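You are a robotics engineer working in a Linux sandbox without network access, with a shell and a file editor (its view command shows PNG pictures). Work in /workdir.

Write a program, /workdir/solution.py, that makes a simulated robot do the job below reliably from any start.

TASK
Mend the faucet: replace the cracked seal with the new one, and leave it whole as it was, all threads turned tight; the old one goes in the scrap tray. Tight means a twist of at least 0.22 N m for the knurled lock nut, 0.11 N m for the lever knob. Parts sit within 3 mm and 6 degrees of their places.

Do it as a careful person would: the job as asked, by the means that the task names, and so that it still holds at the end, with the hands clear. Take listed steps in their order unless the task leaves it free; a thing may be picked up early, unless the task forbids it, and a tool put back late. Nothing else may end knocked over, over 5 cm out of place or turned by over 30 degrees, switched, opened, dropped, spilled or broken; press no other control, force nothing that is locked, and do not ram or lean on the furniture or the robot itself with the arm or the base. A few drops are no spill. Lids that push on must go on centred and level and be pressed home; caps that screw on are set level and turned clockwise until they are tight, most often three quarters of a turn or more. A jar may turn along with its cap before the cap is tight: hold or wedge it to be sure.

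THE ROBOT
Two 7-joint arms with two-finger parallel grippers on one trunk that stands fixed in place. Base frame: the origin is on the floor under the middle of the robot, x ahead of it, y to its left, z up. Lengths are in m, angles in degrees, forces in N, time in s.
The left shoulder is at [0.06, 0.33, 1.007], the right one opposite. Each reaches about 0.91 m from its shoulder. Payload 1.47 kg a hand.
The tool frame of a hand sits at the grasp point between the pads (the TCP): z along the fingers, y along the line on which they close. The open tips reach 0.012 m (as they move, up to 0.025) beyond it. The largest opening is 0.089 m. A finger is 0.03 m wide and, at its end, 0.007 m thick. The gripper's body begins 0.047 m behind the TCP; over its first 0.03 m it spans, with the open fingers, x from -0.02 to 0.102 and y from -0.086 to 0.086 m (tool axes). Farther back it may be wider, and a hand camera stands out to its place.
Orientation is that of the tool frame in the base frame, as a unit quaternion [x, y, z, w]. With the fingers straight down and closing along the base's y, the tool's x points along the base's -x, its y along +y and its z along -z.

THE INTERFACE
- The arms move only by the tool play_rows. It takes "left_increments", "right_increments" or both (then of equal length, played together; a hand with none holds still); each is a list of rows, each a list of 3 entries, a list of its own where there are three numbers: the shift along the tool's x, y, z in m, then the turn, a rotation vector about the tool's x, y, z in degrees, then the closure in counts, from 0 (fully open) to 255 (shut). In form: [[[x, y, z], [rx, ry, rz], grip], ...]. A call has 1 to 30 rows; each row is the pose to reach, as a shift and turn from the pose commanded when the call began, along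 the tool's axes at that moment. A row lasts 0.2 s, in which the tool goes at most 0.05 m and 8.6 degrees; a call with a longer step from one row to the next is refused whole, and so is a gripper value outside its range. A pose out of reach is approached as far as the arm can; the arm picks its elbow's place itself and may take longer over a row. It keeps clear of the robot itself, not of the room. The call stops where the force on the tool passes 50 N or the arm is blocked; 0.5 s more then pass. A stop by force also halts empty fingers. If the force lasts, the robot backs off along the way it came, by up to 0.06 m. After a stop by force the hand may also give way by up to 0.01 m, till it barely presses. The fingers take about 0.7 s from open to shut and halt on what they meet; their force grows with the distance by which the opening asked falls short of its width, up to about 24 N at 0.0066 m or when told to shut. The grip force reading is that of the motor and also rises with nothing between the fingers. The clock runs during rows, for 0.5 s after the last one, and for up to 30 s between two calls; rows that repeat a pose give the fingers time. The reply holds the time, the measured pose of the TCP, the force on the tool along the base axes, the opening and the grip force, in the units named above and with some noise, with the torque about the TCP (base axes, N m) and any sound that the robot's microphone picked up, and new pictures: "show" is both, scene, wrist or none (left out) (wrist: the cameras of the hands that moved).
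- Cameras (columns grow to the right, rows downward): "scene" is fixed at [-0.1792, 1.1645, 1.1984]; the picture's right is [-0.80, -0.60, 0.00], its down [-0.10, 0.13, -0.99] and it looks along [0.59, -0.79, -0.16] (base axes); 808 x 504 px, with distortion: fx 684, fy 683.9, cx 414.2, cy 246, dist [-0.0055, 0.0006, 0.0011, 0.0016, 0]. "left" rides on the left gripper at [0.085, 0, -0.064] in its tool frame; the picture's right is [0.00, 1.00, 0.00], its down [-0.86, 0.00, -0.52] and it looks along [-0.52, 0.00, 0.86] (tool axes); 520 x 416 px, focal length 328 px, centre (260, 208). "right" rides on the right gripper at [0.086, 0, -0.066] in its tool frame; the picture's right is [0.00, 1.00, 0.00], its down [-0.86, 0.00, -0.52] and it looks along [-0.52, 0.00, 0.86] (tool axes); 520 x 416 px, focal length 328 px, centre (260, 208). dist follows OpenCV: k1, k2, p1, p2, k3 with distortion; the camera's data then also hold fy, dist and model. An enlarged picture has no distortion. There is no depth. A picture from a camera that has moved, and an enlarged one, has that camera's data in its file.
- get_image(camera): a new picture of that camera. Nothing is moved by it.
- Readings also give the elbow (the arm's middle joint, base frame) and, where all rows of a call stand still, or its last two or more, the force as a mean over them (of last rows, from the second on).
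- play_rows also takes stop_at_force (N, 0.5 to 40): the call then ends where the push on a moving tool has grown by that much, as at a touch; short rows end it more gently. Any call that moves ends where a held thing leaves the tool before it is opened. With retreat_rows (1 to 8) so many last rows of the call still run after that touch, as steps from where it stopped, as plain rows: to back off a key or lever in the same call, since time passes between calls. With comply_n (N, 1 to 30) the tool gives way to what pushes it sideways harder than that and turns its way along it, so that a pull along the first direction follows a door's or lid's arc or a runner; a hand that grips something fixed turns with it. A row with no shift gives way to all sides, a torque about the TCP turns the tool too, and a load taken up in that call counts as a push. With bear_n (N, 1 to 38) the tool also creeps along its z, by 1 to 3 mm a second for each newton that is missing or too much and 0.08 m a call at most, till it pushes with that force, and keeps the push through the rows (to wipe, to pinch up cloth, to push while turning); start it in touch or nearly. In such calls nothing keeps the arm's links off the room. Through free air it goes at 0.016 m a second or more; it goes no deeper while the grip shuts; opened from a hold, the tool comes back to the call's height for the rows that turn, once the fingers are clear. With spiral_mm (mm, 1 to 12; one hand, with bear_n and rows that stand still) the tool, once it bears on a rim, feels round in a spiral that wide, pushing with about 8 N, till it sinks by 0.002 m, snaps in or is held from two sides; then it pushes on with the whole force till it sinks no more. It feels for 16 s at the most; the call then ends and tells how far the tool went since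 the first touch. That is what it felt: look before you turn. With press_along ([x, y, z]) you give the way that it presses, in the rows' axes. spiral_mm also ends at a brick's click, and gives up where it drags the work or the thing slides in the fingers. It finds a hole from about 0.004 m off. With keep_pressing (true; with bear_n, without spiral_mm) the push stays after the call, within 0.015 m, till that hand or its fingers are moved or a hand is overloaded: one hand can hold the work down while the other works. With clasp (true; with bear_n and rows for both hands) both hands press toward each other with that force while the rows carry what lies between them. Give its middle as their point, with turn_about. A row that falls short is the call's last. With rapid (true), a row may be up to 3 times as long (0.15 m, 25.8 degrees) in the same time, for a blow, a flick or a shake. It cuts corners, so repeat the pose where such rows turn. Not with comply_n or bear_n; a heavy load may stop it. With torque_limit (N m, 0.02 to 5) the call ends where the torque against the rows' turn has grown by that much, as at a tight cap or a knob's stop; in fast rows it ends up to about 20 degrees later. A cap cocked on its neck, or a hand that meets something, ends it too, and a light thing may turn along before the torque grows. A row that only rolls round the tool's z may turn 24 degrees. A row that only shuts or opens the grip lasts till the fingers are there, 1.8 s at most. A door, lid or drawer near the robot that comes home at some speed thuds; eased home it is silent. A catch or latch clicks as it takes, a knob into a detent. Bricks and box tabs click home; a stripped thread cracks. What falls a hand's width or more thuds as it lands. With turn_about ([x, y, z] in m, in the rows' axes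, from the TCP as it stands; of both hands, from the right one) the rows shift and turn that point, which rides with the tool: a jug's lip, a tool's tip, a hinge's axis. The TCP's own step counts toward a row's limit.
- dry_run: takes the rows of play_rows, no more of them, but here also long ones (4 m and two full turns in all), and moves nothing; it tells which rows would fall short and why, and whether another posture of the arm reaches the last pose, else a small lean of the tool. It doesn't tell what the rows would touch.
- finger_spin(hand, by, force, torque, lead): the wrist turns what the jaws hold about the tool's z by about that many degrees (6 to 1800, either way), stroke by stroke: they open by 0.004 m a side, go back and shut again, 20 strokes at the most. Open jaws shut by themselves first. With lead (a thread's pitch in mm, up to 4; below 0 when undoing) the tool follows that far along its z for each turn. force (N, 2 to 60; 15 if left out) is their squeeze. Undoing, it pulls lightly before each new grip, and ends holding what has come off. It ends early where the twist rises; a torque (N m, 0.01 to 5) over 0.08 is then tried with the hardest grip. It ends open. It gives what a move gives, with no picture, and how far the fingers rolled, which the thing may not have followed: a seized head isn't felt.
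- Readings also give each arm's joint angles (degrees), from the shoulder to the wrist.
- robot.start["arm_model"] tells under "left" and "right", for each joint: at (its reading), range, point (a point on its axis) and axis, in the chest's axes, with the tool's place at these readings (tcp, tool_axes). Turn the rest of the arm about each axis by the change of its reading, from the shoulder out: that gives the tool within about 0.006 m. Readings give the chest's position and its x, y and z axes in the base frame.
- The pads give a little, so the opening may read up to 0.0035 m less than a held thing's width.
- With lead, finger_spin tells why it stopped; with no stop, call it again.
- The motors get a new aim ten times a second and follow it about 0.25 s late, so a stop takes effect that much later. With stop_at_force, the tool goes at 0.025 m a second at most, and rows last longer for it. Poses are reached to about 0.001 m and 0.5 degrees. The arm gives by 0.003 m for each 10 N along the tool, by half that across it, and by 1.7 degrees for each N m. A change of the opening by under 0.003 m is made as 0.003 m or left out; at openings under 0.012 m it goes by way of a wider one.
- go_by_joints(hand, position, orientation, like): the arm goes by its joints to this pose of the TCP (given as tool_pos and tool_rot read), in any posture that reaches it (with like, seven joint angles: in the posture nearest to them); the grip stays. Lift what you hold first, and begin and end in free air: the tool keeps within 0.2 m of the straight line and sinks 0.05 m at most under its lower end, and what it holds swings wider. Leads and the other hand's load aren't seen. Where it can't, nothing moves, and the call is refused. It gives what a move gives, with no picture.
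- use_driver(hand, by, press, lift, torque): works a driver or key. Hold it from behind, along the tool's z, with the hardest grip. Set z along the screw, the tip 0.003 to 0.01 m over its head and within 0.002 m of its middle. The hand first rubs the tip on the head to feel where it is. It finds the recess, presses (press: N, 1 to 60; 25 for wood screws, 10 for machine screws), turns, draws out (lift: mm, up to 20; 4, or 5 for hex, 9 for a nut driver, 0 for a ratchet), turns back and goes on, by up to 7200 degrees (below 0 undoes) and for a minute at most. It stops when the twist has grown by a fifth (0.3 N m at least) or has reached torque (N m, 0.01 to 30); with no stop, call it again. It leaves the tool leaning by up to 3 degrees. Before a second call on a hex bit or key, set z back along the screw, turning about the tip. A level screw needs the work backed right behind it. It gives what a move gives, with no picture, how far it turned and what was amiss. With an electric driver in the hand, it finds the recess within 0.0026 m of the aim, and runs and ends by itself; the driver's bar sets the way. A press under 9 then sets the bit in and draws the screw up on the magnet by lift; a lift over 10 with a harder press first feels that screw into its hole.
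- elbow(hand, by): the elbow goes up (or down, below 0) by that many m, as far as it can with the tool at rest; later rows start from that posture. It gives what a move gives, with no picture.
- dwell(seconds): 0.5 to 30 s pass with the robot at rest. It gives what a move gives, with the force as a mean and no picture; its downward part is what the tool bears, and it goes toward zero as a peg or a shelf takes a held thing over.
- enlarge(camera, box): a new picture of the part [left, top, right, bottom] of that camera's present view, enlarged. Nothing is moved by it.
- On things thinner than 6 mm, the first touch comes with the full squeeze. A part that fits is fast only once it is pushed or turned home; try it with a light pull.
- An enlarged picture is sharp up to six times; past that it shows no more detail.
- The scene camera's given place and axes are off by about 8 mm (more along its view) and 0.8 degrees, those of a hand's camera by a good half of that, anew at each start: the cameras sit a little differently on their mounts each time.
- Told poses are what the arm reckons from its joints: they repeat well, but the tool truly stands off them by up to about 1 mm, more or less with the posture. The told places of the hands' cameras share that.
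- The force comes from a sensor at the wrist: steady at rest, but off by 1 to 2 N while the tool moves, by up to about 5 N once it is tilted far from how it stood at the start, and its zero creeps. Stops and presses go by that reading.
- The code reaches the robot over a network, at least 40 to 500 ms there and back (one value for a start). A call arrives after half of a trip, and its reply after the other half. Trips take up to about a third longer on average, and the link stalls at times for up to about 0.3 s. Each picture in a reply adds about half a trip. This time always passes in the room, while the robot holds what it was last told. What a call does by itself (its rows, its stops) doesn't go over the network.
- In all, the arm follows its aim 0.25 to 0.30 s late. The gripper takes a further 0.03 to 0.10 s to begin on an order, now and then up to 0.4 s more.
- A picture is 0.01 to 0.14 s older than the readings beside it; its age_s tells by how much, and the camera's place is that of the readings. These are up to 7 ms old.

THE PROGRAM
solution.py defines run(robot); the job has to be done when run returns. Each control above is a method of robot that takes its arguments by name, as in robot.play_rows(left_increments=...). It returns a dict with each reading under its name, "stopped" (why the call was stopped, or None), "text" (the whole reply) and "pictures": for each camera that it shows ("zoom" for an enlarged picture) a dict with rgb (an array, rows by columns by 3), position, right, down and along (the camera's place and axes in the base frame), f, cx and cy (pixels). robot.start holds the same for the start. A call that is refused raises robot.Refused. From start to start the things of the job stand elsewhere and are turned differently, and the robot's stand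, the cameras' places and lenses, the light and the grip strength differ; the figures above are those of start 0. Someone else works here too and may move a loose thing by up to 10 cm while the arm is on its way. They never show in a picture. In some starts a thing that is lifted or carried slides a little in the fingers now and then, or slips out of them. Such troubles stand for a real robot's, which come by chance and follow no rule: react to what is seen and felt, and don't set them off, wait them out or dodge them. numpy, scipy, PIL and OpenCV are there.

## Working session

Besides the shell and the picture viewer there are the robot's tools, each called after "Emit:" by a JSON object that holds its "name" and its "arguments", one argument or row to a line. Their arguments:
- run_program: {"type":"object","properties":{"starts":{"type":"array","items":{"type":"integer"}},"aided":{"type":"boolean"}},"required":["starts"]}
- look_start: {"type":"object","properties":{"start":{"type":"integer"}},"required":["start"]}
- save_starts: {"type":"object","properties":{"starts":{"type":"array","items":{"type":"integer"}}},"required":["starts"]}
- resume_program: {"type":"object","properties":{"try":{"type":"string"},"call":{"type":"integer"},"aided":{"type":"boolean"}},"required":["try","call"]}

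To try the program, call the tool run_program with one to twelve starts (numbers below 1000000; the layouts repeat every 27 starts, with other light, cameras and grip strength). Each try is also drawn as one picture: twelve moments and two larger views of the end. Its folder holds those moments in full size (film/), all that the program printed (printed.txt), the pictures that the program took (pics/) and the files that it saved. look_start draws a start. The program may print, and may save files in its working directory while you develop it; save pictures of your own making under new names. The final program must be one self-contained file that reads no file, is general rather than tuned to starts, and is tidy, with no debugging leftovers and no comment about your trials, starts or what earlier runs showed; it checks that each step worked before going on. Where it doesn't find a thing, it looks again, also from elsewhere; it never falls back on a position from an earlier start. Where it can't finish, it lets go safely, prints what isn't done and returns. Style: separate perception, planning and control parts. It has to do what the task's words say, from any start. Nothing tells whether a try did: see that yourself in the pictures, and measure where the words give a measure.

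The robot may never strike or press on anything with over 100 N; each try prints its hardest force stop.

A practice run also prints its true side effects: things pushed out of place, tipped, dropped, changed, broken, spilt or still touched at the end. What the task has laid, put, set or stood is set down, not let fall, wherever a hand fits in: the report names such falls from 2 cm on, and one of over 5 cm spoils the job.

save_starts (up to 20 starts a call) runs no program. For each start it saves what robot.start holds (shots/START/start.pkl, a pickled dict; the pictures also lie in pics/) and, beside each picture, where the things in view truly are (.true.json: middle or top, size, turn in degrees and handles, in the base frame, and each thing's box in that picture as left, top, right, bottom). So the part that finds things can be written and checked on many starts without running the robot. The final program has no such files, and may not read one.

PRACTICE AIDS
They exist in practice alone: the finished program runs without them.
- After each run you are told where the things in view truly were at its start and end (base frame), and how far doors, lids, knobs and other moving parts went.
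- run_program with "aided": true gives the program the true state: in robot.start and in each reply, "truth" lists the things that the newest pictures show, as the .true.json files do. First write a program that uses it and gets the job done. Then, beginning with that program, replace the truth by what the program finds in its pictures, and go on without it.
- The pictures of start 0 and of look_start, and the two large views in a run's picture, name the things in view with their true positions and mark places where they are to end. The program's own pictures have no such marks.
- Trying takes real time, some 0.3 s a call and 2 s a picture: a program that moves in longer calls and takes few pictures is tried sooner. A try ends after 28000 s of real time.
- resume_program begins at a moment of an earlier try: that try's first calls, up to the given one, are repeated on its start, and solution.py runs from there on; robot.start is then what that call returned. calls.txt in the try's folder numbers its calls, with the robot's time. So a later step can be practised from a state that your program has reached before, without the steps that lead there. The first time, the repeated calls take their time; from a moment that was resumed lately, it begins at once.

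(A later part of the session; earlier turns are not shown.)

View /workdir/runs/072_start2002/film.png

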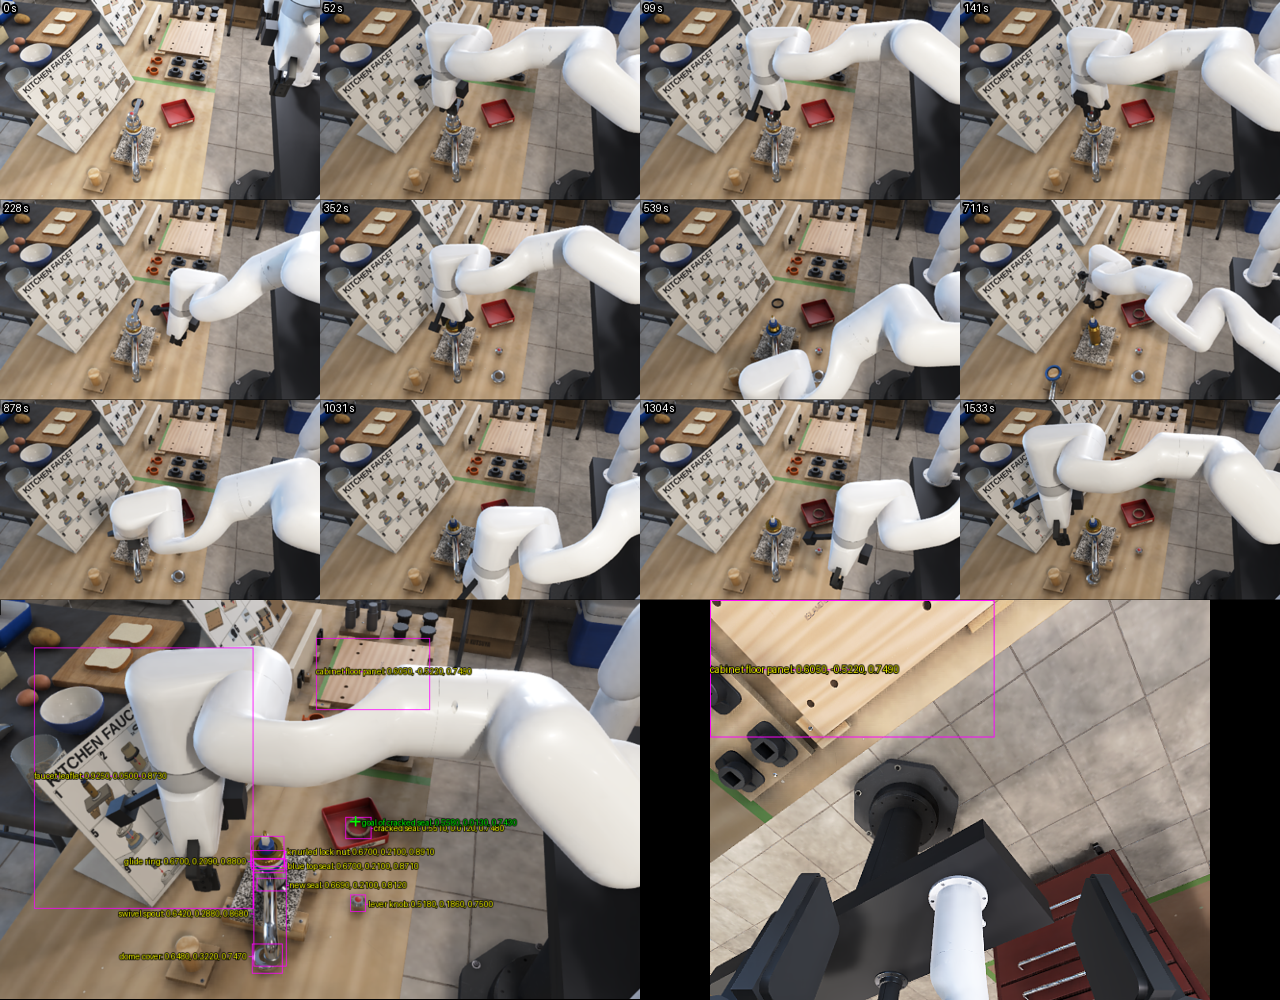

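View /workdir/runs/072_start2010/film.png

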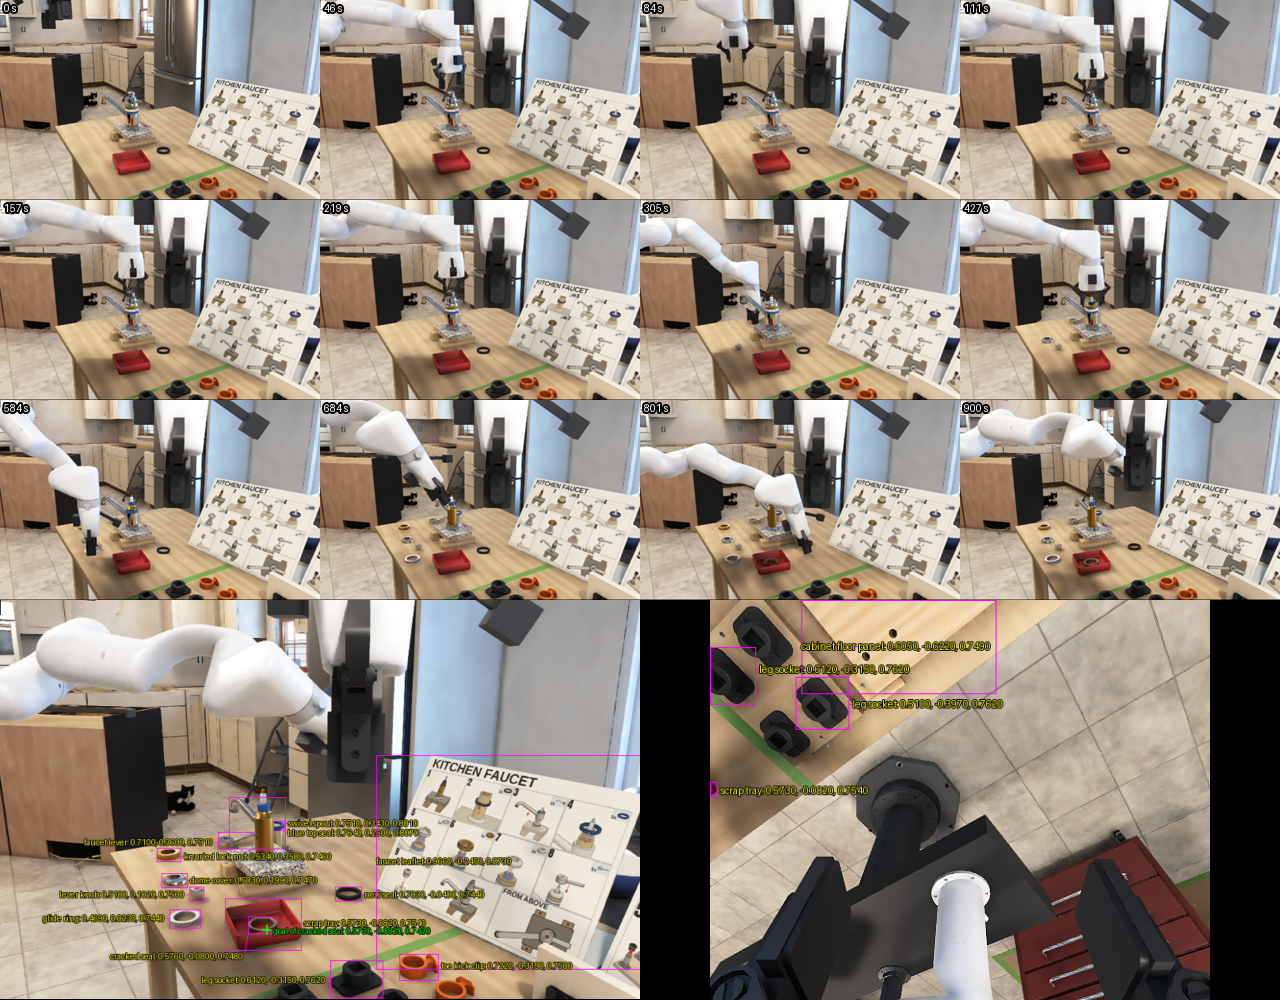

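```bash
cd /workdir; sed -n 880,1240p solution.py
```

```text
        """What the hand has to keep off: rows of x, y, yaw, half length, half width, rounding and top."""
        faucet = upright(self.foot, self.yaw)
        boxes = [(faucet, 0, 0, 0.075, 0.055, 0, SLAB_TOP), (faucet, 0, 0, 0, 0, 0.019, POST_TOP),
                 (faucet, 0.052, 0, 0.017, 0.078, 0, 0.036), (faucet, -0.052, 0, 0.017, 0.078, 0, 0.036)]
        if self.peg is not None and skip != "peg":
            peg = upright(self.peg, self.yaw)
            boxes += [(peg, 0, 0, 0.035, 0.035, 0, PEG_FOOT), (peg, 0, 0, 0, 0, 0.019, PEG_TOP)]
        if self.tray is not None and skip != "tray":
            boxes += [(self.tray * upright([0, 0, 0], side), 0.053, 0, 0, 0.053, 0.003, TRAY_RIM)
                      for side in range(0, 360, 90)]
        for part, pose in self.places.items():
            if part is not skip:
                boxes.append((pose, 0, 0, 0, 0, part.shape.radius, part.shape.height))
                if part.handle:
                    boxes.append((pose, 0.05 * part.handle, 0, 0.033, 0.009, 0, 0.023))
                if part is SPOUT:
                    boxes += [(pose, d, 0, 0.01, 0, 0.012, tube_point(d)[2] + 0.015)
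                              for d in np.arange(0.04, 0.19, 0.028)]
        return np.array([[*pose.to_world([x, y, 0])[:2], pose.yaw, length, width, rounding, pose.origin[2] + top]
                         for pose, x, y, length, width, rounding, top in boxes])

    def covers(self, points, eye):
        """Whether something known stands on each point, or between it and the eye."""
        rays = points[:, None] + unit(eye - points)[:, None] * np.arange(0, 0.24, 0.008)[:, None]
        return clearance(np.pad(rays, ((0, 0), (0, 0), (0, 1))), self.blocks()) < 0.003


def clearance(balls, blocks):
    """For each set of balls (x, y, z, radius), the least distance from the blocks."""
    offset = balls[..., None, :2] - blocks[:, :2]
    along = heading(blocks[:, 2])
    local = np.stack([(offset * along[:, :2]).sum(-1), offset[..., 1] * along[:, 0] - offset[..., 0] * along[:, 1]], -1)
    beside = np.linalg.norm(np.maximum(np.abs(local) - blocks[:, 3:5], 0), axis=-1) - blocks[:, 5]
    above = balls[..., None, 2] - blocks[:, 6]
    distance = np.hypot(np.maximum(beside, 0), np.maximum(above, 0)) + np.minimum(np.maximum(beside, above), 0)
    return (distance - balls[..., None, 3]).min((-1, -2))


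def crowding(gaps, wanted):
    """The cost of gaps that are smaller than wanted."""
    return np.where(gaps > 0.001, 4 * np.maximum(0, 1 - gaps / wanted) ** 2, np.inf)


def finger_balls(opening):
    tip = tip_reach(opening)
    return np.array([(x, side * (opening / 2 + out), tip - back, radius) for side in (-1, 1) for x in (-0.011, 0, 0.011)
                     for back, out, radius in ((0.004, 0.004, 0.004), (0.012, 0.005, 0.005), (0.024, 0.007, 0.007),
                                               (0.038, 0.008, 0.009), (0.054, 0.013, 0.011))])


def body_balls(opening):
    balls = [(0, side * (0.052 + opening / 4), -0.066, 0.013) for side in (-1, 1)]
    balls += [(0, y, -0.067, 0.02) for y in (-0.035, 0, 0.035)]
    balls += [(x, y, -0.071, 0.02) for x in (0.05, 0.084) for y in (-0.012, 0.012)]
    balls += [(-0.045, y, z, 0.014) for y in (-0.008, 0.008) for z in (-0.091, -0.108)]
    balls += [(-0.005, y, -0.11, 0.042) for y in (-0.02, 0.02)]
    return np.array(balls + [(0, 0, z, 0.052) for z in (-0.16, -0.2, -0.25)])


def part_balls(part):
    """Balls around a part, in its own frame."""
    balls = [(0, 0, part.shape.height / 2, part.shape.radius + 0.002)]
    if part.handle:
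        balls += [(x * part.handle, 0, 0.012, 0.014) for x in (0.035, 0.055, 0.073)]
    if part is SPOUT:
        balls += [(*tube_point(d), 0.014) for d in np.arange(0.04, 0.18, 0.025)] + [(0.18, 0, 0.08, 0.022)]
    return np.array(balls)


def placed(balls, poses):
    return np.array([np.c_[pose.to_world(balls[:, :3]), balls[:, 3]] for pose in poses])


def grip_pose(part, origin, yaw, tilt=0.0, lift=None):
    """The tool pose in which the pads hold a level part, with their lowest corner `lift` over its underside."""
    axes, slope = tool_axes(yaw, tilt), np.tan(np.radians(max(tilt, 1e-3)))
    behind = np.clip(0.002 * (1 / slope - slope), -0.012, PAD_HALF_WIDTH)
    corner = origin + UP * (part.grab if lift is None else lift) - behind * heading(yaw)
    return Pose(corner - axes @ [-PAD_HALF_WIDTH, 0, tip_reach(part.width)], axes)


def poke_pose(point, yaw, tilt):
    """The tool pose in which the shut fingertips, or their lowest corner, stand in a ring around the point."""
    corner = PAD_HALF_WIDTH * np.sign(tilt) * (abs(tilt) > 15)
    return tool_pose(point - 0.00018 * tilt * heading(yaw), yaw, tilt) * Pose([corner, 0, -tip_reach(0)])


SPOUT_HELD = tool_pose(tube_point(0.070), 180, 26).inverse()
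STEEP, SWEEP_TILT, TIPPING_TILT = 65, 55, 62


@dataclass
class Hold:
    """A part in the jaws: its pose in the tool frame, and how the picture showed it when it was taken."""
    part: Part
    pose: Pose
    width: float
    seen: Fit = None

    def tool_at(self, pose):
        return pose * self.pose.inverse()


class Planner:
    """Chooses poses and ways for one arm."""

    def __init__(self, chain, camera, bench):
        self.chain, self.camera, self.bench = chain, camera, bench

    def gaps(self, poses, opening, skip=None, hold=None):
        """How far the hand, and what it holds, stays from the things on the bench in each pose."""
        blocks, body = self.bench.blocks(skip), placed(body_balls(opening), poses)
        gaps = np.min([clearance(placed(finger_balls(opening), poses), blocks), clearance(body, blocks) - 0.004,
                       (body[..., 2] - body[..., 3]).min(1) - self.bench.foot[2]], axis=0)
        if hold is not None:
            gaps = np.minimum(gaps, clearance(placed(part_balls(hold.part), [p * hold.pose for p in poses]), blocks))
        return gaps

    def choose(self, poses, costs, gaps=None, rises=(0.0, 0.08), wanted=0.02):
        """The index of the best pose that the arm reaches, also when raised by each of the rises; or None."""
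        costs = np.array(costs, float) + [abs(wrap(p.yaw - self.chain.outward(p.origin))) / 150 for p in poses]
        if gaps is not None:
            costs += crowding(gaps, wanted)
        order = [i for i in np.argsort(costs) if np.isfinite(costs[i])]
        for first in range(0, len(order), 80):
            batch = order[first:first + 80]
            joints, margins = self.chain.solve([poses[i].shifted(UP * rise) for i in batch for rise in rises])
            room = clearance(self.chain.forearm(joints), self.bench.blocks())
            margins, room, shoulder = np.reshape([margins, room, joints[:, 1]], (3, len(batch), -1)).min(2)
            total = costs[batch] + np.maximum(0, 1 - margins / 12) + 0.7 * (shoulder < 4) + crowding(room, 0.03)
            total[margins <= 0] = np.inf
            if np.isfinite(total.min()):
                return batch[total.argmin()]
        return None

    def _overhang(self, poses):
        """A cost for each pose in which the camera or the hand's back hangs low over what is not known to be bare."""
        points = np.array([p.to_world([[0.1, 0, -0.05], [-0.055, 0, -0.1], [-0.05, 0, -0.18]]) for p in poses])
        low = np.interp(points[..., 2] - self.bench.foot[2], (0.03, 0.06, 0.1, 0.11), (3, 0.5, 0.5, 0))
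        return (low * (self.bench.table.room_at(points) == 0)).sum(1)

    def _yaws(self, point, step=15):
        return self.chain.outward(point) + np.arange(-135, 136, step)

    def viewpoint(self, point, distance, slanted=False):
        """A pose from which the camera looks down on the point from about that far, straight or slanted."""
        tilts = (0, 8, 60, 45) if slanted else (31, 45, 15, 60)
        options = [(self.camera.tool_for(point, distance + more, yaw, tilt), 1.2 * rank + 15 * more)
                   for yaw in self._yaws(point, 30) for rank, tilt in enumerate(tilts)
                   for more in (0, 0.04, 0.08, 0.14)]
        poses, costs = zip(*options)
        best = self.choose(poses, costs + self._overhang(poses), self.gaps(poses, FULL_OPENING) - 0.015, rises=(0.0,))
        return None if best is None else poses[best]

    def grasp(self, part, pose, opening, blocked=()):
        """The tool pose in which to take a lying part, or None: upright if it can be, and unlike the blocked ones."""
        yaws = pose.yaw + np.array(part.sides) if part.sides else self._yaws(pose.origin)
        options = [(grip_pose(part, pose.origin, yaw, tilt), (2 + tilt / 8) * (tilt > 0) + 3 * bool(part.sides and i))
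                   for i, yaw in enumerate(yaws) for tilt in (0, 8, 16, 25, 35, 45, 55, STEEP)]
        poses, costs = zip(*options)
        likeness = [sum(max(0, np.trace(p.axes.T @ other.axes) - 2) for other in blocked) for p in poses]
        costs = costs + self._overhang(poses) + 10 * np.array(likeness)
        best = self.choose(poses, costs, self.gaps(poses, opening, part), wanted=0.012)
        return None if best is None else poses[best]

    def drag(self, part, opening):
        """Where the shut fingertips go down on a hemmed-in part, and a shift that draws it into the open; or None."""
        bench, pose = self.bench, self.bench.places[part]
        shifts = np.array([length * heading(angle) for length in (0.035, 0.06) for angle in range(0, 360, 15)])
        room = np.array([clearance(placed(part_balls(part), [pose.shifted(share * shift) for shift in shifts])
                                   * [1, 1, 0, 1], bench.blocks(part)) for share in (0, 0.2, 0.5, 1)])
        bare = bench.table.room_at(pose.origin + shifts + part.shape.radius * unit(shifts)) > 0.01
        order = [i for i in np.argsort(-room.sum(0)) if bare[i] and room[:, i].min() > min(room[0, i], 0) - 0.001]
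        touches, costs = zip(*[(poke_pose(pose.origin + UP * 0.003, yaw, tilt), abs(tilt) / 30)
                               for yaw in self._yaws(pose.origin) for tilt in (0, -7, 25, -25, 35, 45, 55)])
        for shift in shifts[order[:10]]:
            halfway, ends = ([touch.shifted(share * shift) for touch in touches] for share in (0.5, 1))
            gaps = np.min([self.gaps(poses, 0, part) for poses in (touches, halfway, ends)], axis=0)
            overhang = self._overhang(touches) + self._overhang(ends)
            best = self.choose(touches, np.where(self.chain.solve(ends)[1] > 0, costs + overhang, np.inf), gaps)
            if best is not None and self.grasp(part, pose.shifted(shift), opening):
                return touches[best], shift
        return None

    def parking(self, hold, taker, keep_off=()):
        """A level pose on a bare place of the table for the held part, where the arm `taker` can take it upright."""
        bench, part = self.bench, hold.part
        spots = bench.table.points[::4, ::4].reshape(-1, 3)
        own, other = (np.linalg.norm((spots - chain.shoulder)[:, :2], axis=1) for chain in (self.chain, taker))
        spots = spots[(bench.table.room_at(spots) > part.shape.radius + 0.012) & (own > 0.42) & (own < 0.76)
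                      & (other > 0.42) & (other < 0.66)]
        balls = part_balls(part)
        around = clearance(placed(balls[:1], [Pose(spot) for spot in spots]) * [1, 1, 0, 1], bench.blocks(part))
        costs = 3 * np.maximum(0, 1 - around / 0.05) + 3 * np.maximum(0, 1 - bench.table.room_at(spots) / 0.07) \
            + 6 * np.linalg.norm(spots - bench.foot, axis=1) \
            + [9 * sum(span(spot, other) < 0.05 for other in keep_off) for spot in spots]
        options = [(pose, costs[i]) for i in np.argsort(costs)[:100] for angle in range(-105, 106, 15)
                   for pose in [upright(spots[i], self.chain.outward(spots[i]) + angle)]
                   if np.all(bench.table.room_at(pose.to_world(balls[:, :3])) > balls[:, 3] + 0.008)]
        if not options:
            return None
        poses, costs = zip(*options)
        tools = [hold.tool_at(pose) for pose in poses]
        later = [grip_pose(part, pose.origin, pose.yaw) for pose in poses]
        gaps = np.min([self.gaps(tools, hold.width + 0.02, part), self.gaps(later, part.width + 0.02, part),
                       clearance(placed(balls, poses) * [1, 1, 0, 1], bench.blocks(part)) - 0.01], axis=0)
        best = self.choose(tools, costs + self._overhang(tools), gaps, wanted=0.025)
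        return None if best is None else poses[best]

    def peg_sweep(self, hold):
        """Where the tilted hand begins and ends a sweep that draws the held part's low side over the peg; or None."""
        part, top = hold.part, self.bench.peg + UP * (PEG_TOP + hold.part.hook)
        pivot, length = hold.pose.to_world([0, 0, part.shape.height / 2]), 0.085 if part.handle else part.shape.radius
        sweeps = [[tool_pose(top + ahead * heading(yaw), yaw, SWEEP_TILT) * Pose(-pivot)
                   for ahead in (0.034 + 0.6 * length, 0.006 - length)] for yaw in self._yaws(top, 10)]
        gaps = np.minimum(*[self.gaps(poses, hold.width, "peg") for poses in zip(*sweeps)])
        ends = self.chain.solve([end for _, end in sweeps])[1]
        best = self.choose([begin for begin, _ in sweeps], np.where(ends > 0, 0, np.inf), gaps)
        return None if best is None else sweeps[best]

    def peg_pose(self):
        """How the spout is to sit on its peg: in the arm's reach, and out of the way."""
        bench, angles = self.bench, np.arange(-90, 91, 10)
        poses = [upright(bench.peg + UP * PEG_FOOT, bench.spout_yaw + angle) for angle in angles]
        tools = [pose * SPOUT_HELD.inverse() for pose in poses]
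        tubes = placed(part_balls(SPOUT)[2:], poses)
        loose = np.array([[*pose.origin[:2], 0, 0, 0, 0.09, 9] for pose in bench.places.values()
                          if not bench.is_at_post(pose.origin)] + [[*bench.foot[:2], 0, 0, 0, 0.1, 9]])
        costs = np.abs(angles) / 45 + 60 * np.maximum(0, -clearance(tubes, loose))
        gaps = np.minimum(self.gaps(tools, 0.04, SPOUT), clearance(tubes, bench.blocks(SPOUT)))
        best = self.choose(tools, costs, gaps, rises=(0.0, 0.2))
        return None if best is None else poses[best]

    def steep_yaw(self):
        """The side from which the steeply tilted hand gets at the seal's seat."""
        seat = self.bench.seat(OLD_SEAL).origin
        yaws = self._yaws(seat, 10)
        poses = [grip_pose(OLD_SEAL, seat, yaw, STEEP) for yaw in yaws]
        costs = [abs(abs(yaw - self.chain.outward(seat)) - 60) / 20 - 0.3 * np.sign(self.chain.outward(seat) - yaw)
                 * self.chain.sense for yaw in yaws]
        gaps = clearance(placed(body_balls(0.06)[-5:], poses), self.bench.blocks(OLD_SEAL))
        best = self.choose(poses, costs, gaps, rises=(0.0, 0.08, 0.17))
        return None if best is None else yaws[best]

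    def over_tray(self, hold):
        """The tool pose in which the held seal lies on the middle of the tray's floor, or just short of it."""
        middle, level = self.bench.tray.origin + UP * (TRAY_FLOOR + 0.006), tool_angles(hold.pose.axes.T)[1]
        options = [(tool_pose(middle - short * heading(yaw), yaw, tilt) * Pose(-hold.pose.origin),
                    abs(tilt - level) / 15 + 15 * short)
                   for yaw in self._yaws(middle, 10) for tilt in (5, 15, 25, 33, 40, 46) for short in (0, 0.008)]
        poses, costs = zip(*options)
        best = self.choose(poses, costs + self._overhang(poses), self.gaps(poses, 0.056, "tray"))
        return None if best is None else poses[best]

    def route(self, begin, end, opening, hold=None):
        """Poses by way of which the hand goes up, across and down, as low as the things on the bench allow."""
        low = max(begin.origin[2], end.origin[2], self.bench.foot[2] + 0.09)
        best, widest = None, -np.inf
        for pull, steepest in ((0.0, 90), (0.06, 90), (0.12, 90), (0.0, 30), (0.0, 0), (0.08, 0)):
            for z in np.arange(low, max(low, self.bench.foot[2] + 0.31) + 0.001, 0.015):
                corners = [Pose(at_height(pose.origin - pull * heading(self.chain.outward(pose.origin)), z),
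                                tool_axes(*np.minimum(tool_angles(pose.axes), (180, steepest, 90))))
                           for pose in (begin, end)]
                way = self.chain.line(*corners, np.linspace(0, 1, 19))
                ramps = [ramp for pose, corner in zip((begin, end), corners) if pull or steepest < 90
                         for ramp in self.chain.line(pose, corner, (0.35, 0.7))]
                gap = self.gaps(way + ramps, opening, hold and hold.part, hold).min()
                if gap <= widest + 0.003:
                    continue
                joints, margins = self.chain.solve(way[::2])
                gap = min(gap, clearance(self.chain.forearm(joints), self.bench.blocks(hold and hold.part)).min())
                if gap > widest + 0.003 and margins.min() > -3:
                    best, widest = corners, gap
                    if gap > 0.015:
                        return [*best, end]
            if widest > 0.004:
                break
        return None if best is None or widest < -0.002 else [*best, end]

    def sloped(self, route, hold):
        """The route with its last corner moved back, so that the load comes down as soon as there is room."""
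        first, second, end = route
        for corner in self.chain.line(first, second, (0.2, 0.3, 0.4, 0.55, 0.7)):
            way = self.chain.line(corner, end, np.linspace(0, 1, 17))
            joints, margins = self.chain.solve(way[::2])
            room = clearance(self.chain.forearm(joints), self.bench.blocks(hold.part)).min()
            if min(self.gaps(way, hold.width, hold.part, hold).min(), room) > 0.015 and margins.min() > 0:
                return [first, corner, end]
        return route


# =============================================================================
# Control
# =============================================================================

class Arm:
    """One arm. It keeps track of the commanded pose, so that goals can be given in the base frame."""

    MAX_ROWS = 30

    def __init__(self, robot, side):
        self.robot, self.side = robot, side
        start = robot.start
        chest = Pose(start["chest position"], np.array(start["chest axes"]).T)
        self.chain = Chain(start["arm_model"][side], chest)
        self.grip, self.lost_at = 0, None
        self._read(start)
        self._resync()
        self.camera = HandCamera(start["pictures"][side], self.pose)

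    def _read(self, reply):
        def get(name):
            return reply[f"{self.side}_{name}"]
        self.pose = Pose(get("tool_pos"), Rotation.from_quat(get("tool_rot")).as_matrix())
        self.force, self.torque = np.array(get("force")), np.array(get("torque"))
        self.width, self.squeeze = get("gripper_width"), get("finger_force")
        self.joints = np.array(get("joint angles"))
        self.stop_reason = reply["stopped"] or ""
        if "left the tool" in self.stop_reason:
            self.lost_at = self.pose
        return reply

    def _resync(self):
        self.aim, self.doubt = self.pose, 1.0

    def _blend(self, distance):
        """Corrects the tracked command by the reading; `doubt` is its variance in units of the reading's."""
        self.doubt += 0.02 + (distance / 0.1) ** 2
        gain = self.doubt / (self.doubt + 1)
        miss = np.r_[self.pose.origin - self.aim.origin,
                     Rotation.from_matrix(self.pose.axes @ self.aim.axes.T).as_rotvec(degrees=True)]
        if np.linalg.norm(miss[:3]) > 0.002 or np.linalg.norm(miss[3:]) > 1.5:
            self._resync()
        else:
            self.aim, self.doubt = self.aim.nudged(gain * miss), gain

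    def play(self, path, free=False, **options):
        """Plays poses as rows. Returns whether the move was stopped. `free`: no touch is expected."""
        for first in range(0, len(path), self.MAX_ROWS):
            chunk, home = path[first:first + self.MAX_ROWS], self.aim.inverse()
            rows = [[step.origin.tolist(), Rotation.from_matrix(step.axes).as_rotvec(degrees=True).tolist(), self.grip]
                    for step in (home * pose for pose in chunk)]
            self._read(self.robot.play_rows(**{f"{self.side}_increments": rows}, **options))
            if self.stop_reason:
                self._resync()
                return True
            distance, self.aim = np.linalg.norm(rows[-1][0]), chunk[-1]
            if free and np.linalg.norm(self.force) < 6:
                self._blend(distance)
        return False

    def _rows_needed(self, goal, step, turn_step):
        angles = np.abs(self.chain.unwound(goal) - self.chain.unwound(self.aim))
        return max(np.linalg.norm(goal.origin - self.aim.origin) / step, np.linalg.norm(angles) / turn_step, 1)

    def move(self, goal, step=0.04, slack=0.003):
        """Goes to the goal through free air, starting and ending gently; it may fall short by `slack`."""
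        for _ in range(8):
            if self._rows_needed(goal, 3e-4, 0.25) <= 1:
                return
            count = int(np.ceil(1.5 * self._rows_needed(goal, step, 8))) + 1
```

```bash
cd /workdir; sed -n 1240,1760p solution.py
```

```text
            count = int(np.ceil(1.5 * self._rows_needed(goal, step, 8))) + 1
            part = min(1.0, 0.97 * self.MAX_ROWS / count) if count > self.MAX_ROWS else 1.0
            count = min(count, self.MAX_ROWS)
            ramp = np.arange(1, count + 1) / count
            stopped = self.play(self.chain.line(self.aim, goal, part * ramp ** 2 * (3 - 2 * ramp)), free=True)
            if stopped and "left the tool" not in self.stop_reason:
                raise Failure(f"the arm was stopped on its way ({self.stop_reason})")
        if self._rows_needed(goal, slack, 700 * slack) > 1:
            raise Failure("the arm does not reach its goal")

    def feel(self, goal, force, step=0.002):
        """Goes slowly toward the goal until the push grows by `force`. Returns whether it was stopped."""
        count = min(int(np.ceil(self._rows_needed(goal, step, 3))), self.MAX_ROWS)
        return self.play(self.chain.line(self.aim, goal, np.arange(1, count + 1) / count), stop_at_force=force)

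    def feel_along(self, shift, force, step=0.002):
        return self.feel(self.aim.shifted(np.array(shift, float)), force, step)

    def slide_to(self, origin):
        """Goes straight to the place without turning."""
        count = int(span(origin, self.aim.origin) / 0.03) + 3
        self.play([self.aim.shifted((origin - self.aim.origin) * i / count) for i in range(1, count + 1)], free=True)

    def rise_to(self, z):
        if self.aim.origin[2] < z - 0.002:
            self.move(Pose(at_height(self.aim.origin, z), self.aim.axes), slack=0.02)

    def roll(self, angle, rise=0.0, step=15, **options):
        """Rolls about the tool's z (clockwise from above when it points down) while it rises."""
        count = int(np.ceil(abs(angle) / step))
        return self.play([Pose(self.aim.origin + UP * rise * i / count, self.aim.axes @ turn("z", angle * i / count))
                          for i in range(1, count + 1)], **options)

    def jaws(self, opening):
        self.grip = int(np.clip(round(255 * (1 - opening / FULL_OPENING)), 0, 255))
        self.play([self.aim] * 2)

    def rest(self, seconds=0.5):
        self._read(self.robot.dwell(seconds=seconds))

    def swing_to(self, goal):
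        """Goes to the goal by its joints, ending in the elbow-up posture."""
        joints, _ = self.chain.solve([goal])
        self._read(self.robot.go_by_joints(hand=self.side, position=goal.origin.tolist(), like=joints[0].tolist(),
                                           orientation=Rotation.from_matrix(goal.axes).as_quat().tolist()))
        self._resync()

    def lift_elbow(self):
        """Brings back the elbow-up posture where the arm has drifted from it."""
        if abs(self.joints[2]) > 40:
            self._read(self.robot.elbow(hand=self.side, by=0.3))
            self._blend(0.05)

    def spin(self, angle, lead, torque):
        """Screws on what the jaws hold. Returns how far the fingers rolled."""
        reply = self._read(self.robot.finger_spin(hand=self.side, by=angle, lead=lead * 1000, torque=torque))
        self._resync()
        return abs(reply["fingers rolled"])

    def look(self):
        return self.camera.view(self.robot.get_image(camera=self.side)["pictures"][self.side], self.width)

    def look_at(self, point, radius):
        """An enlarged picture of what lies within `radius` of the point."""
        box = self.camera.box_around(self.pose, point, radius)
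        if box is None:
            return self.look()
        return self.camera.view(self.robot.enlarge(camera=self.side, box=box)["pictures"]["zoom"], self.width)


# =============================================================================
# Skills: surveying the bench, and handling the things on it
# =============================================================================

LEAST_SQUEEZE = 0.6  # jaws that rest with less hold nothing


def need(value, complaint):
    if value is None:
        raise Failure(complaint)
    return value


def room_for(part):
    """The radius of what an enlarged picture has to show around a lying part."""
    return 0.075 if part.handle else 0.05


class Survey:
    """Finds the faucet, calibrates the working hand's camera on it, and maps the bench."""

    def __init__(self, robot):
        self.robot = robot
        self.arms = [Arm(robot, side) for side in ("left", "right")]

    def slab(self):
        """Where the speckled slab is, from where it shows in several pictures."""
        sightings, first = [], [arm.pose for arm in self.arms]
        views = [arm.camera.view(self.robot.start["pictures"][arm.side], arm.width) for arm in self.arms]
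        for shift in ((0.06, 0.1, 0), (0.1, -0.1, 0), (0.12, 0, -0.06), None):
            sightings += [(view.pose.origin, view.ray(pixel)) for view in views
                          if (pixel := slab_pixel(view)) is not None]
            for i, one in enumerate(sightings):
                for other in sightings[:i]:
                    point, miss = meeting_point(*np.array([one, other]).transpose(1, 0, 2))
                    if one[1] @ other[1] < 0.985 and miss < 0.02 and 0.2 < (point - one[0]) @ one[1] < 1.2:
                        return point
            if shift is not None:
                for arm, pose in zip(self.arms, first):
                    arm.slide_to(pose.origin + shift)
                views = [arm.look() for arm in self.arms]
        raise Failure("the faucet is not to be seen")

    def run(self):
        """Returns the arm that is to do the work, the other one, and the bench."""
        slab = self.slab()
        arm, idle = sorted(self.arms, key=lambda one: span(one.chain.shoulder, slab))
        glimpse = idle.look()
        idle.swing_to(idle.chain.waiting_pose())
        outward = arm.chain.outward(slab)
        arm.swing_to(arm.camera.tool_for(slab, 0.45, outward, 31))
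        overview = arm.look()
        slab = overview.on_level(need(slab_pixel(overview), "the faucet's slab is not to be seen from above"), slab[2])
        dot = self.calibrate(arm, slab + UP * (DOT_LEVEL - SLAB_TOP), outward)
        foot = dot - UP * DOT_LEVEL
        idle.camera.wood = table_tint(glimpse, foot)
        return arm, idle, self.map(arm, Bench(foot, TableMap(foot)), outward)

    def calibrate(self, arm, dot, outward):
        """Looks at the knob's red dot from all sides and touches it. Returns where it is."""
        sightings = []
        for aside, tilt in (((0, 0.08, 0), 31), ((-0.02, -0.08, 0), 22), ((-0.06, 0, 0), 40), ((0.02, 0, 0), 31)):
            if len(sightings) < 2:
                arm.move(arm.camera.tool_for(dot + turn("z", outward) @ aside, 0.25, outward, tilt))
                view = arm.look_at(dot, 0.06)
                if (pixel := sight_dot(view, dot, 0.05)) is not None:
                    sightings.append((view, pixel))
        if len(sightings) < 2:
            raise Failure("the knob's red dot is not to be seen")
        dot, miss = meeting_point(np.array([view.pose.origin for view, _ in sightings]),
                                  np.array([view.ray(pixel) for view, pixel in sightings]))
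        if miss > 0.004:
            raise Failure("the views of the knob do not agree")
        for angle, height in ((-130, 0.04), (-45, 0.015), (45, 0.04), (130, 0.015), (90, 0.04), (0, 0.02), (-90, 0.04)):
            if len(sightings) < 6:
                arm.move(tool_pose(dot + UP * max(height, 0.04), outward + angle))
                arm.move(tool_pose(dot + UP * height, outward + angle))
                view = arm.look_at(dot, 0.025)
                if (pixel := sight_dot(view, dot, 0.018)) is not None:
                    sightings.append((view, pixel))
                arm.rise_to(dot[2] + 0.04)
        if len(sightings) < 5:
            raise Failure("the knob's red dot is not to be seen from near")
        dot, _ = calibrate(arm.camera, sightings, dot)
        arm.move(tool_pose(dot + UP * 0.04, outward))
        arm.jaws(0)
        if not arm.feel_along(-UP * 0.028, 2, 0.001):
            raise Failure("the knob is not felt where it is seen")
        top = arm.pose.origin[2] - tip_reach(0)
        arm.rise_to(top + 0.042)
        arm.jaws(FULL_OPENING)
        dot, misfit = calibrate(arm.camera, sightings, dot, top + 0.0003)
        if misfit > 2:
            raise Failure("the hand's camera cannot be calibrated")
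        return dot

    def map(self, arm, bench, outward):
        foot = bench.foot
        arm.move(arm.camera.tool_for(foot, 0.46, outward, 31))
        view = arm.look()
        view.wood = arm.camera.wood = table_tint(view, foot)
        faucet = fit_yaw(view, FAUCET, Pose(foot), 180)
        spout = fit_yaw(view, TUBE, bench.on_post(SPOUT.seat), 180)
        lever = fit_yaw(view, HANDLE, bench.on_post(LEVER.seat, faucet.pose.yaw), 8)
        if min(faucet.score, spout.score, lever.score) < 0.15:
            raise Failure("it cannot be made out how the faucet is turned")
        bench.yaw, bench.spout_yaw, bench.lever_yaw = faucet.pose.yaw, spout.pose.yaw, lever.pose.yaw
        bench.peg = faucet.pose.to_world(PEG_FROM_FAUCET)
        bench.places = {part: bench.seat(part) for part in (KNOB, LEVER, DOME, NUT, GLIDE, SPOUT)}
        planner, views = Planner(arm.chain, arm.camera, bench), [view]
        for angle in (-110, 120):
            pose = planner.viewpoint(foot + 0.15 * heading(outward + angle), 0.46)
            if pose is not None:
                arm.move(pose)
                views.append(arm.look())
        for view in views:
            bench.table.add(view)
            bench.tray = bench.tray or find_tray(view, foot[2])
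        seal = best_of(fit_lying(view, NEW_SEAL, Pose(view.on_level(view.centre, foot[2])), 0.24, bench.table.surrounds)
                       for view in views)
        if seal.score > 0.25:
            bench.places[NEW_SEAL] = seal.pose
        return bench


class Hand:
    """Finds, takes, carries and sets down things on the bench with one arm."""

    def __init__(self, arm, bench):
        self.arm, self.bench = arm, bench
        self.planner = Planner(arm.chain, arm.camera, bench)
        self.hold = None
        self.left_at = Pose(bench.foot)  # where the last part has left the jaws
        self.blocked = []  # the grasps that have failed since the last good one
        self.other, self.waiting = None, False

    def go(self, goal):
        """Goes to the goal, once the other hand has made way."""
        if not self.other.waiting:
            self.other.travel(self.other.arm.chain.waiting_pose())
        self.waiting, self.other.waiting = False, True
        self.travel(goal)

    def travel(self, goal):
        """Goes to the goal over the things on the bench."""
        opening = self.hold.width if self.hold else max(self.arm.width, 0.03)
        route = need(self.planner.route(self.arm.aim, goal, opening, self.hold), "there is no free way for the hand")
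        if self.hold and self.hold.part is not SPOUT and route[1].origin[2] > goal.origin[2] + 0.06:
            route = self.planner.sloped(route, self.hold)
        for pose in route:
            self.arm.lift_elbow()
            self.arm.move(pose, step=0.03 if self.hold else 0.045, slack=0.02)

    # ---- searching

    def _sweep(self, near, distance):
        """Points of the table with pictures of them: first where a thing was, then all around the faucet."""
        foot = self.bench.foot
        ring = [foot + 0.2 * heading(self.arm.chain.outward(foot) + angle) for angle in (-110, 180, 110, -55, 55, 0)]
        for point in [at_height(near, foot[2]), *sorted(ring, key=lambda spot: span(spot, near))]:
            if pose := self.planner.viewpoint(point, distance):
                self.go(pose)
                yield point, self.arm.look()

    def _pick_out(self, part, view, point):
        """Looks for the part in the picture, upright or fallen. Notes its place and returns it as it lies, or None."""
        bench = self.bench
        taken = [pose.origin for pose in bench.places.values()] + [bench.foot]

        def possible(spot):
            on_slab = np.all(np.abs(upright(bench.foot, bench.yaw).to_local(spot)[:2]) < (0.075, 0.055))
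            return on_slab == (spot[2] > bench.foot[2] + SLAB_TOP / 2) and span(spot, bench.foot) < 0.38 \
                and all(span(spot, other) > 0.025 for other in taken)

        def candidates():
            for guess, reach in [(Pose(point), 0.16)] * 2 + [(bench.on_post(SLAB_TOP), 0.07)]:
                if rough := find_lying(view, part, guess, reach, possible, least=0.18):
                    yield rough
            yield from map(Pose, bench.table.changes(view, lambda points: bench.covers(points, view.pose.origin)))

        arm, far, room = self.arm, self.arm.aim, room_for(part) + 0.01
        for rough in candidates():
            form, fit = recognise(arm.look_at(rough.origin, room), part, rough, 0.018, possible)
            if fit.score > 0.24 and (near := self.planner.viewpoint(fit.pose.origin, 0.19, slanted=True)):
                self.go(near)
                form, fit = recognise(arm.look_at(fit.pose.origin, room), part, fit.pose, 0.008, possible)
                if fit.score > 0.3:
                    bench.places[form] = fit.pose
                    return form
                self.go(far)
            taken.append(rough.origin)
        return None

    def find(self, part, near):
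        """Searches the bench for a part, and rights it if it has fallen over. Notes and returns its place, or None."""
        places = self.bench.places
        for _ in range(8):
            for form in (part, *FALLEN.get(part, ())):
                places.pop(form, None)
            self.arm.jaws(FULL_OPENING)
            sightings = (self._pick_out(part, view, point) for point, view in self._sweep(near, 0.33))
            form = next(filter(None, sightings), None)
            if form in (part, None):
                return places.get(part)
            near = places[form].origin
            if self.take(form):
                if self.is_plain():
                    self.tip_over()
                self.set_down()
                near = self.left_at.origin
                places.pop(form, None)
        raise Failure(f"the {part.name} cannot be set upright")

    def find_tray(self):
        bench = self.bench
        for _, view in self._sweep(bench.tray.origin if bench.tray else bench.foot, 0.36):
            if tray := find_tray(view, bench.foot[2]):
                bench.tray = tray
                return tray
        raise Failure("the scrap tray is not to be found")

    # ---- holding

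    def measure(self, reach=0.004, swing=5, shape=None, cost=0.04):
        """How the held part sits in the jaws now."""
        part, pose = self.hold.part, self.hold.pose
        middle = (self.arm.pose * pose).to_world([0, 0, part.shape.height * 0.6])
        view = self.arm.look_at(middle, max(part.shape.radius, 0.02) + reach + 0.006)
        shape = shape or (seal_shape(self.arm.width) if part.rubber else part.shape)
        pivot = np.zeros(3) if part is SPOUT else None
        fit = fit_held(view, shape, pose, reach, swing, cost, pivot, [(POST, Pose(self.bench.foot))])
        return fit

    def close_on(self, part, pose):
        """Shuts the jaws on the part at that pose. Returns whether they hold it."""
        arm = self.arm
        soft = part.rubber and not self.bench.is_at_post(pose.origin)
        arm.jaws(SOFT_GRIP if soft else 0)
        if not (arm.squeeze > LEAST_SQUEEZE if soft else -0.004 < arm.width - part.width < 0.0035):
            return False
        if not part.sides:
            pose = upright(pose.origin, tool_angles(arm.pose.axes)[0])
        self.hold, arm.lost_at = Hold(part, arm.pose.inverse() * pose, arm.width), None
        self.bench.places.pop(part, None)
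        return True

    def release(self, opening=None):
        """Opens the jaws, and notes where the part has left them."""
        self.left_at = ((self.has_dropped() and self.arm.lost_at) or self.arm.pose) * self.hold.pose
        self.arm.jaws(opening or self.hold.part.width + 0.012)
        self.hold = None

    def has_dropped(self):
        return self.arm.width < self.hold.width - 0.008 or self.arm.squeeze < LEAST_SQUEEZE

    def is_plain(self):
        """Whether the part is held from straight above, and from its plain side."""
        return np.abs(tool_angles(self.hold.pose.axes.T)).max() < 4

    def is_steady(self):
        """Whether the held part still sits as it did when it was taken."""
        if self.has_dropped():
            return False
        before, now = self.hold.seen, self.measure()
        change = before.pose.inverse() * now.pose
        loose = 3 if self.hold.part.rubber else 1
        return now.score > max(0.15, 0.5 * before.score) and np.linalg.norm(change.origin) < 0.0016 * loose \
            and change.lean < 3.5 * loose

    # ---- taking and setting down

    def opening_for(self, part):
        return part.width + 0.013 + 2 * self.arm.camera.error

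    def _draw_out(self, part):
        """Draws a hemmed-in part into the open, by its hole or its top. Returns whether there is a way to do so."""
        arm, places = self.arm, self.bench.places
        if (plan := self.planner.drag(part, self.opening_for(part))) is None:
            return False
        touch, shift = plan
        arm.jaws(0)
        self.go(touch.shifted(UP * 0.07))
        arm.move(touch.shifted(UP * (part.shape.height + 0.012)))
        if arm.feel(touch, 3):
            arm.feel_along(-UP * 0.0015, 8)
        arm.feel_along(shift, 7, 0.003)
        places[part] = places[part].shifted((arm.pose.origin - touch.origin) * [1, 1, 0])
        arm.rise_to(touch.origin[2] + 0.07)
        return True

    def _hover(self, part):
        """Goes over the lying part, following it if it has been moved. Returns the tool pose in which to grip it."""
        arm, places, opening = self.arm, self.bench.places, self.opening_for(part)
        near = self.left_at.origin
        for _ in range(8):
            pose = places.get(part) or need(self.find(part, near), f"the {part.name} is not to be found")
            grasp = self.planner.grasp(part, pose, opening, self.blocked)
            if grasp is None:
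                near = pose.origin if self._draw_out(part) else self.other.pass_over(part)
                continue
            arm.jaws(opening + 0.01)
            self.go(grasp.shifted(UP * 0.06))
            seen = find_lying(arm.look_at(pose.origin + UP * 0.005, room_for(part)), part, pose, 0.018)
            if seen is None:
                near = places.pop(part).origin
                continue
            places[part], turned = seen, wrap(seen.yaw - pose.yaw) * bool(part.sides)
            if span(seen.origin, pose.origin) < 0.006 and abs(turned) < 6:
                yaw, tilt, _ = tool_angles(grasp.axes)
                return grip_pose(part, seen.origin, yaw + turned, tilt)
        raise Failure(f"the {part.name} does not stay where it is seen")

    def take(self, part):
        """Takes a lying part and lifts it a little. Returns whether the jaws have got it."""
        arm, opening = self.arm, self.opening_for(part)
        grasp = self._hover(part)
        arm.jaws(opening)
        arm.move(grasp.shifted(UP * (part.shape.height + 0.003)))
        open_tips, down = tip_reach(opening), -grasp.axes[2, 2]
        touching = grasp.origin[2] - part.grab - (tip_reach(part.width) - open_tips) * down
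        touched = arm.feel(Pose(at_height(grasp.origin, touching - 0.004), grasp.axes), 2.5)
        error = arm.pose.origin[2] - touching if touched else 0.0
        if error < 0.003:
            growth = (tip_reach(SOFT_GRIP if part.rubber else part.width) - open_tips) * down
            arm.move(Pose(at_height(grasp.origin, touching + error + growth + part.grab), grasp.axes))
            if self.close_on(part, self.bench.places[part].shifted(UP * error)):
                self.hold.pose.origin[1] = 0.0
                self.hold.seen, self.blocked = self.measure(), []
                arm.rise_to(arm.aim.origin[2] + 0.05)
                return True
        self.blocked.append(grasp)
        arm.jaws(opening)
        arm.rise_to(grasp.origin[2] + 0.06)
        return False

    def _over_free_place(self, taker):
        """Carries the held part over a bare place of the table. Returns the tool pose that sets it there."""
        bench, hold, tried = self.bench, self.hold, []
        while len(tried) < 6 and (place := self.planner.parking(hold, taker.arm.chain, tried)):
            tried.append(place.origin)
            self.go(hold.tool_at(place).shifted(UP * 0.075))
            view = self.arm.look()
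            bench.table.revise(view, place.origin, 0.045, [(LOAD, (view.tool * hold.pose).shifted(-UP * 0.006))])
            free = bench.table.room_at(place.origin) > hold.part.shape.radius + 0.006
            if free or hold.part.handle or self.has_dropped():
                return hold.tool_at(place)
        raise Failure(f"there is no free place for the {hold.part.name}")

    def set_down(self, taker=None):
        """Sets the held part on the bare table, for this hand or the `taker`. Returns whether it is then seen there."""
        arm, bench, part = self.arm, self.bench, self.hold.part
        goal = None if self.has_dropped() else self._over_free_place(taker or self)
        if not self.has_dropped():
            arm.move(goal.shifted(UP * 0.032))
        if self.has_dropped():
            self.release()
            return False
        arm.feel(goal.shifted(-UP * 0.03), 2.5, 0.003)
        self.release(part.width + 0.016)
        arm.rise_to(bench.foot[2] + 0.085)
        guess = upright(at_height(self.left_at.origin, bench.foot[2]), self.left_at.yaw)
        if pose := find_lying(arm.look_at(guess.origin, room_for(part) + 0.01), part, guess, 0.028):
            bench.places[part] = pose
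        return pose is not None

    def pass_over(self, part):
        """Brings a lying part to where the other hand can get at it. Returns where to look for it."""
        pose = self.bench.places[part]
        need(self.planner.grasp(part, pose, self.opening_for(part)), f"the {part.name} cannot be got at")
        if not self.take(part):
            return pose.origin
        self.set_down(self.other)
        return self.left_at.origin

    def lay_in_tray(self):
        """Lays the held seal in the scrap tray. Returns whether it has stayed in the jaws until then."""
        arm, bench, unmoved = self.arm, self.bench, False
        for _ in range(5):
            if self.has_dropped():
                break
            if (goal := self.planner.over_tray(self.hold)) is None:
                raise OutOfReach("the scrap tray is out of reach")
            self.go(goal.shifted(UP * 0.13))
            if unmoved or shows_tray(arm.look(), bench.tray):
                arm.move(goal.shifted(UP * 0.04))
                arm.feel(goal.shifted(-UP * 0.012), 2, 0.003)
                break
            before = bench.tray
            unmoved = span(self.find_tray().origin, before.origin) < 0.005 + arm.camera.error
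        else:
            raise Failure("the scrap tray does not stay where it is seen")
        laid = not self.has_dropped()
        self.release(0.056)
        arm.rise_to(arm.aim.origin[2] + 0.08)
        return laid

    def tip_over(self):
        """Turns the held, fallen part toward upright, so that it settles on its next face when it is set down."""
        arm, hold, part = self.arm, self.hold, self.hold.part
        if part.hook:
            begin, end = need(self.planner.peg_sweep(hold), f"there is no room to turn the {part.name} over")
            self.go(begin.shifted(UP * 0.06))
            arm.feel(begin, 5, 0.004)
            arm.feel(end, 30, 0.003)
            arm.rise_to(arm.aim.origin[2] + 0.06)
        axes, middle = tool_axes(0, TIPPING_TILT), hold.pose.to_world([0, 0, part.shape.height / 2])
        hold.pose = Pose(middle - axes[2] * (part.shape.radius + 0.004), axes.T @ turn("z", 180 * (part.handle < 0)))

    def fetch(self, part, over_post):
        """Brings a lying part, held upright and steady, to the pose `over_post`. False: it has fallen at the post."""
        for _ in range(8):
            if not self.take(part):
                continue
            if self.is_plain() and self.is_steady():
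                self.go(self.hold.tool_at(over_post))
                if self.is_steady():
                    return True
            if not self.set_down() and self.bench.is_at_post(self.left_at.origin):
                return False
        raise Failure(f"the {part.name} cannot be brought to the faucet")

    def let_go(self):
        """Lowers what the jaws hold until something bears it, opens them and goes up."""
        arm = self.arm
        if self.hold and not self.has_dropped():
            arm.feel(Pose(at_height(arm.aim.origin, self.bench.foot[2]), arm.aim.axes), 3, 0.005)
        arm.jaws(min(arm.width + 0.016, FULL_OPENING))
        arm.feel_along(UP * max(0.02, self.bench.foot[2] + 0.3 - arm.aim.origin[2]), 10, 0.005)


# =============================================================================
# The job
# =============================================================================

TURNS = 6  # of both threads
DRAG = 1.1  # how far the lock nut takes the spout along as it gets tight


def search_pattern(step, rings=2):
    """Level offsets: none, then rings of growing size."""
    return [np.zeros(3)] + [ring * step * heading(angle) for ring in range(1, rings + 1)
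                            for angle in (0, 180, 90, 270, 45, 225, 135, 315)[:4 * ring]]


class Repair:
    """The steps of the repair."""

    def __init__(self, arm, idle_arm, bench):
        self.arm, self.bench = arm, bench
        self.hand, helper = Hand(arm, bench), Hand(idle_arm, bench)
        self.hand.other, helper.other, helper.waiting = helper, self.hand, True
```

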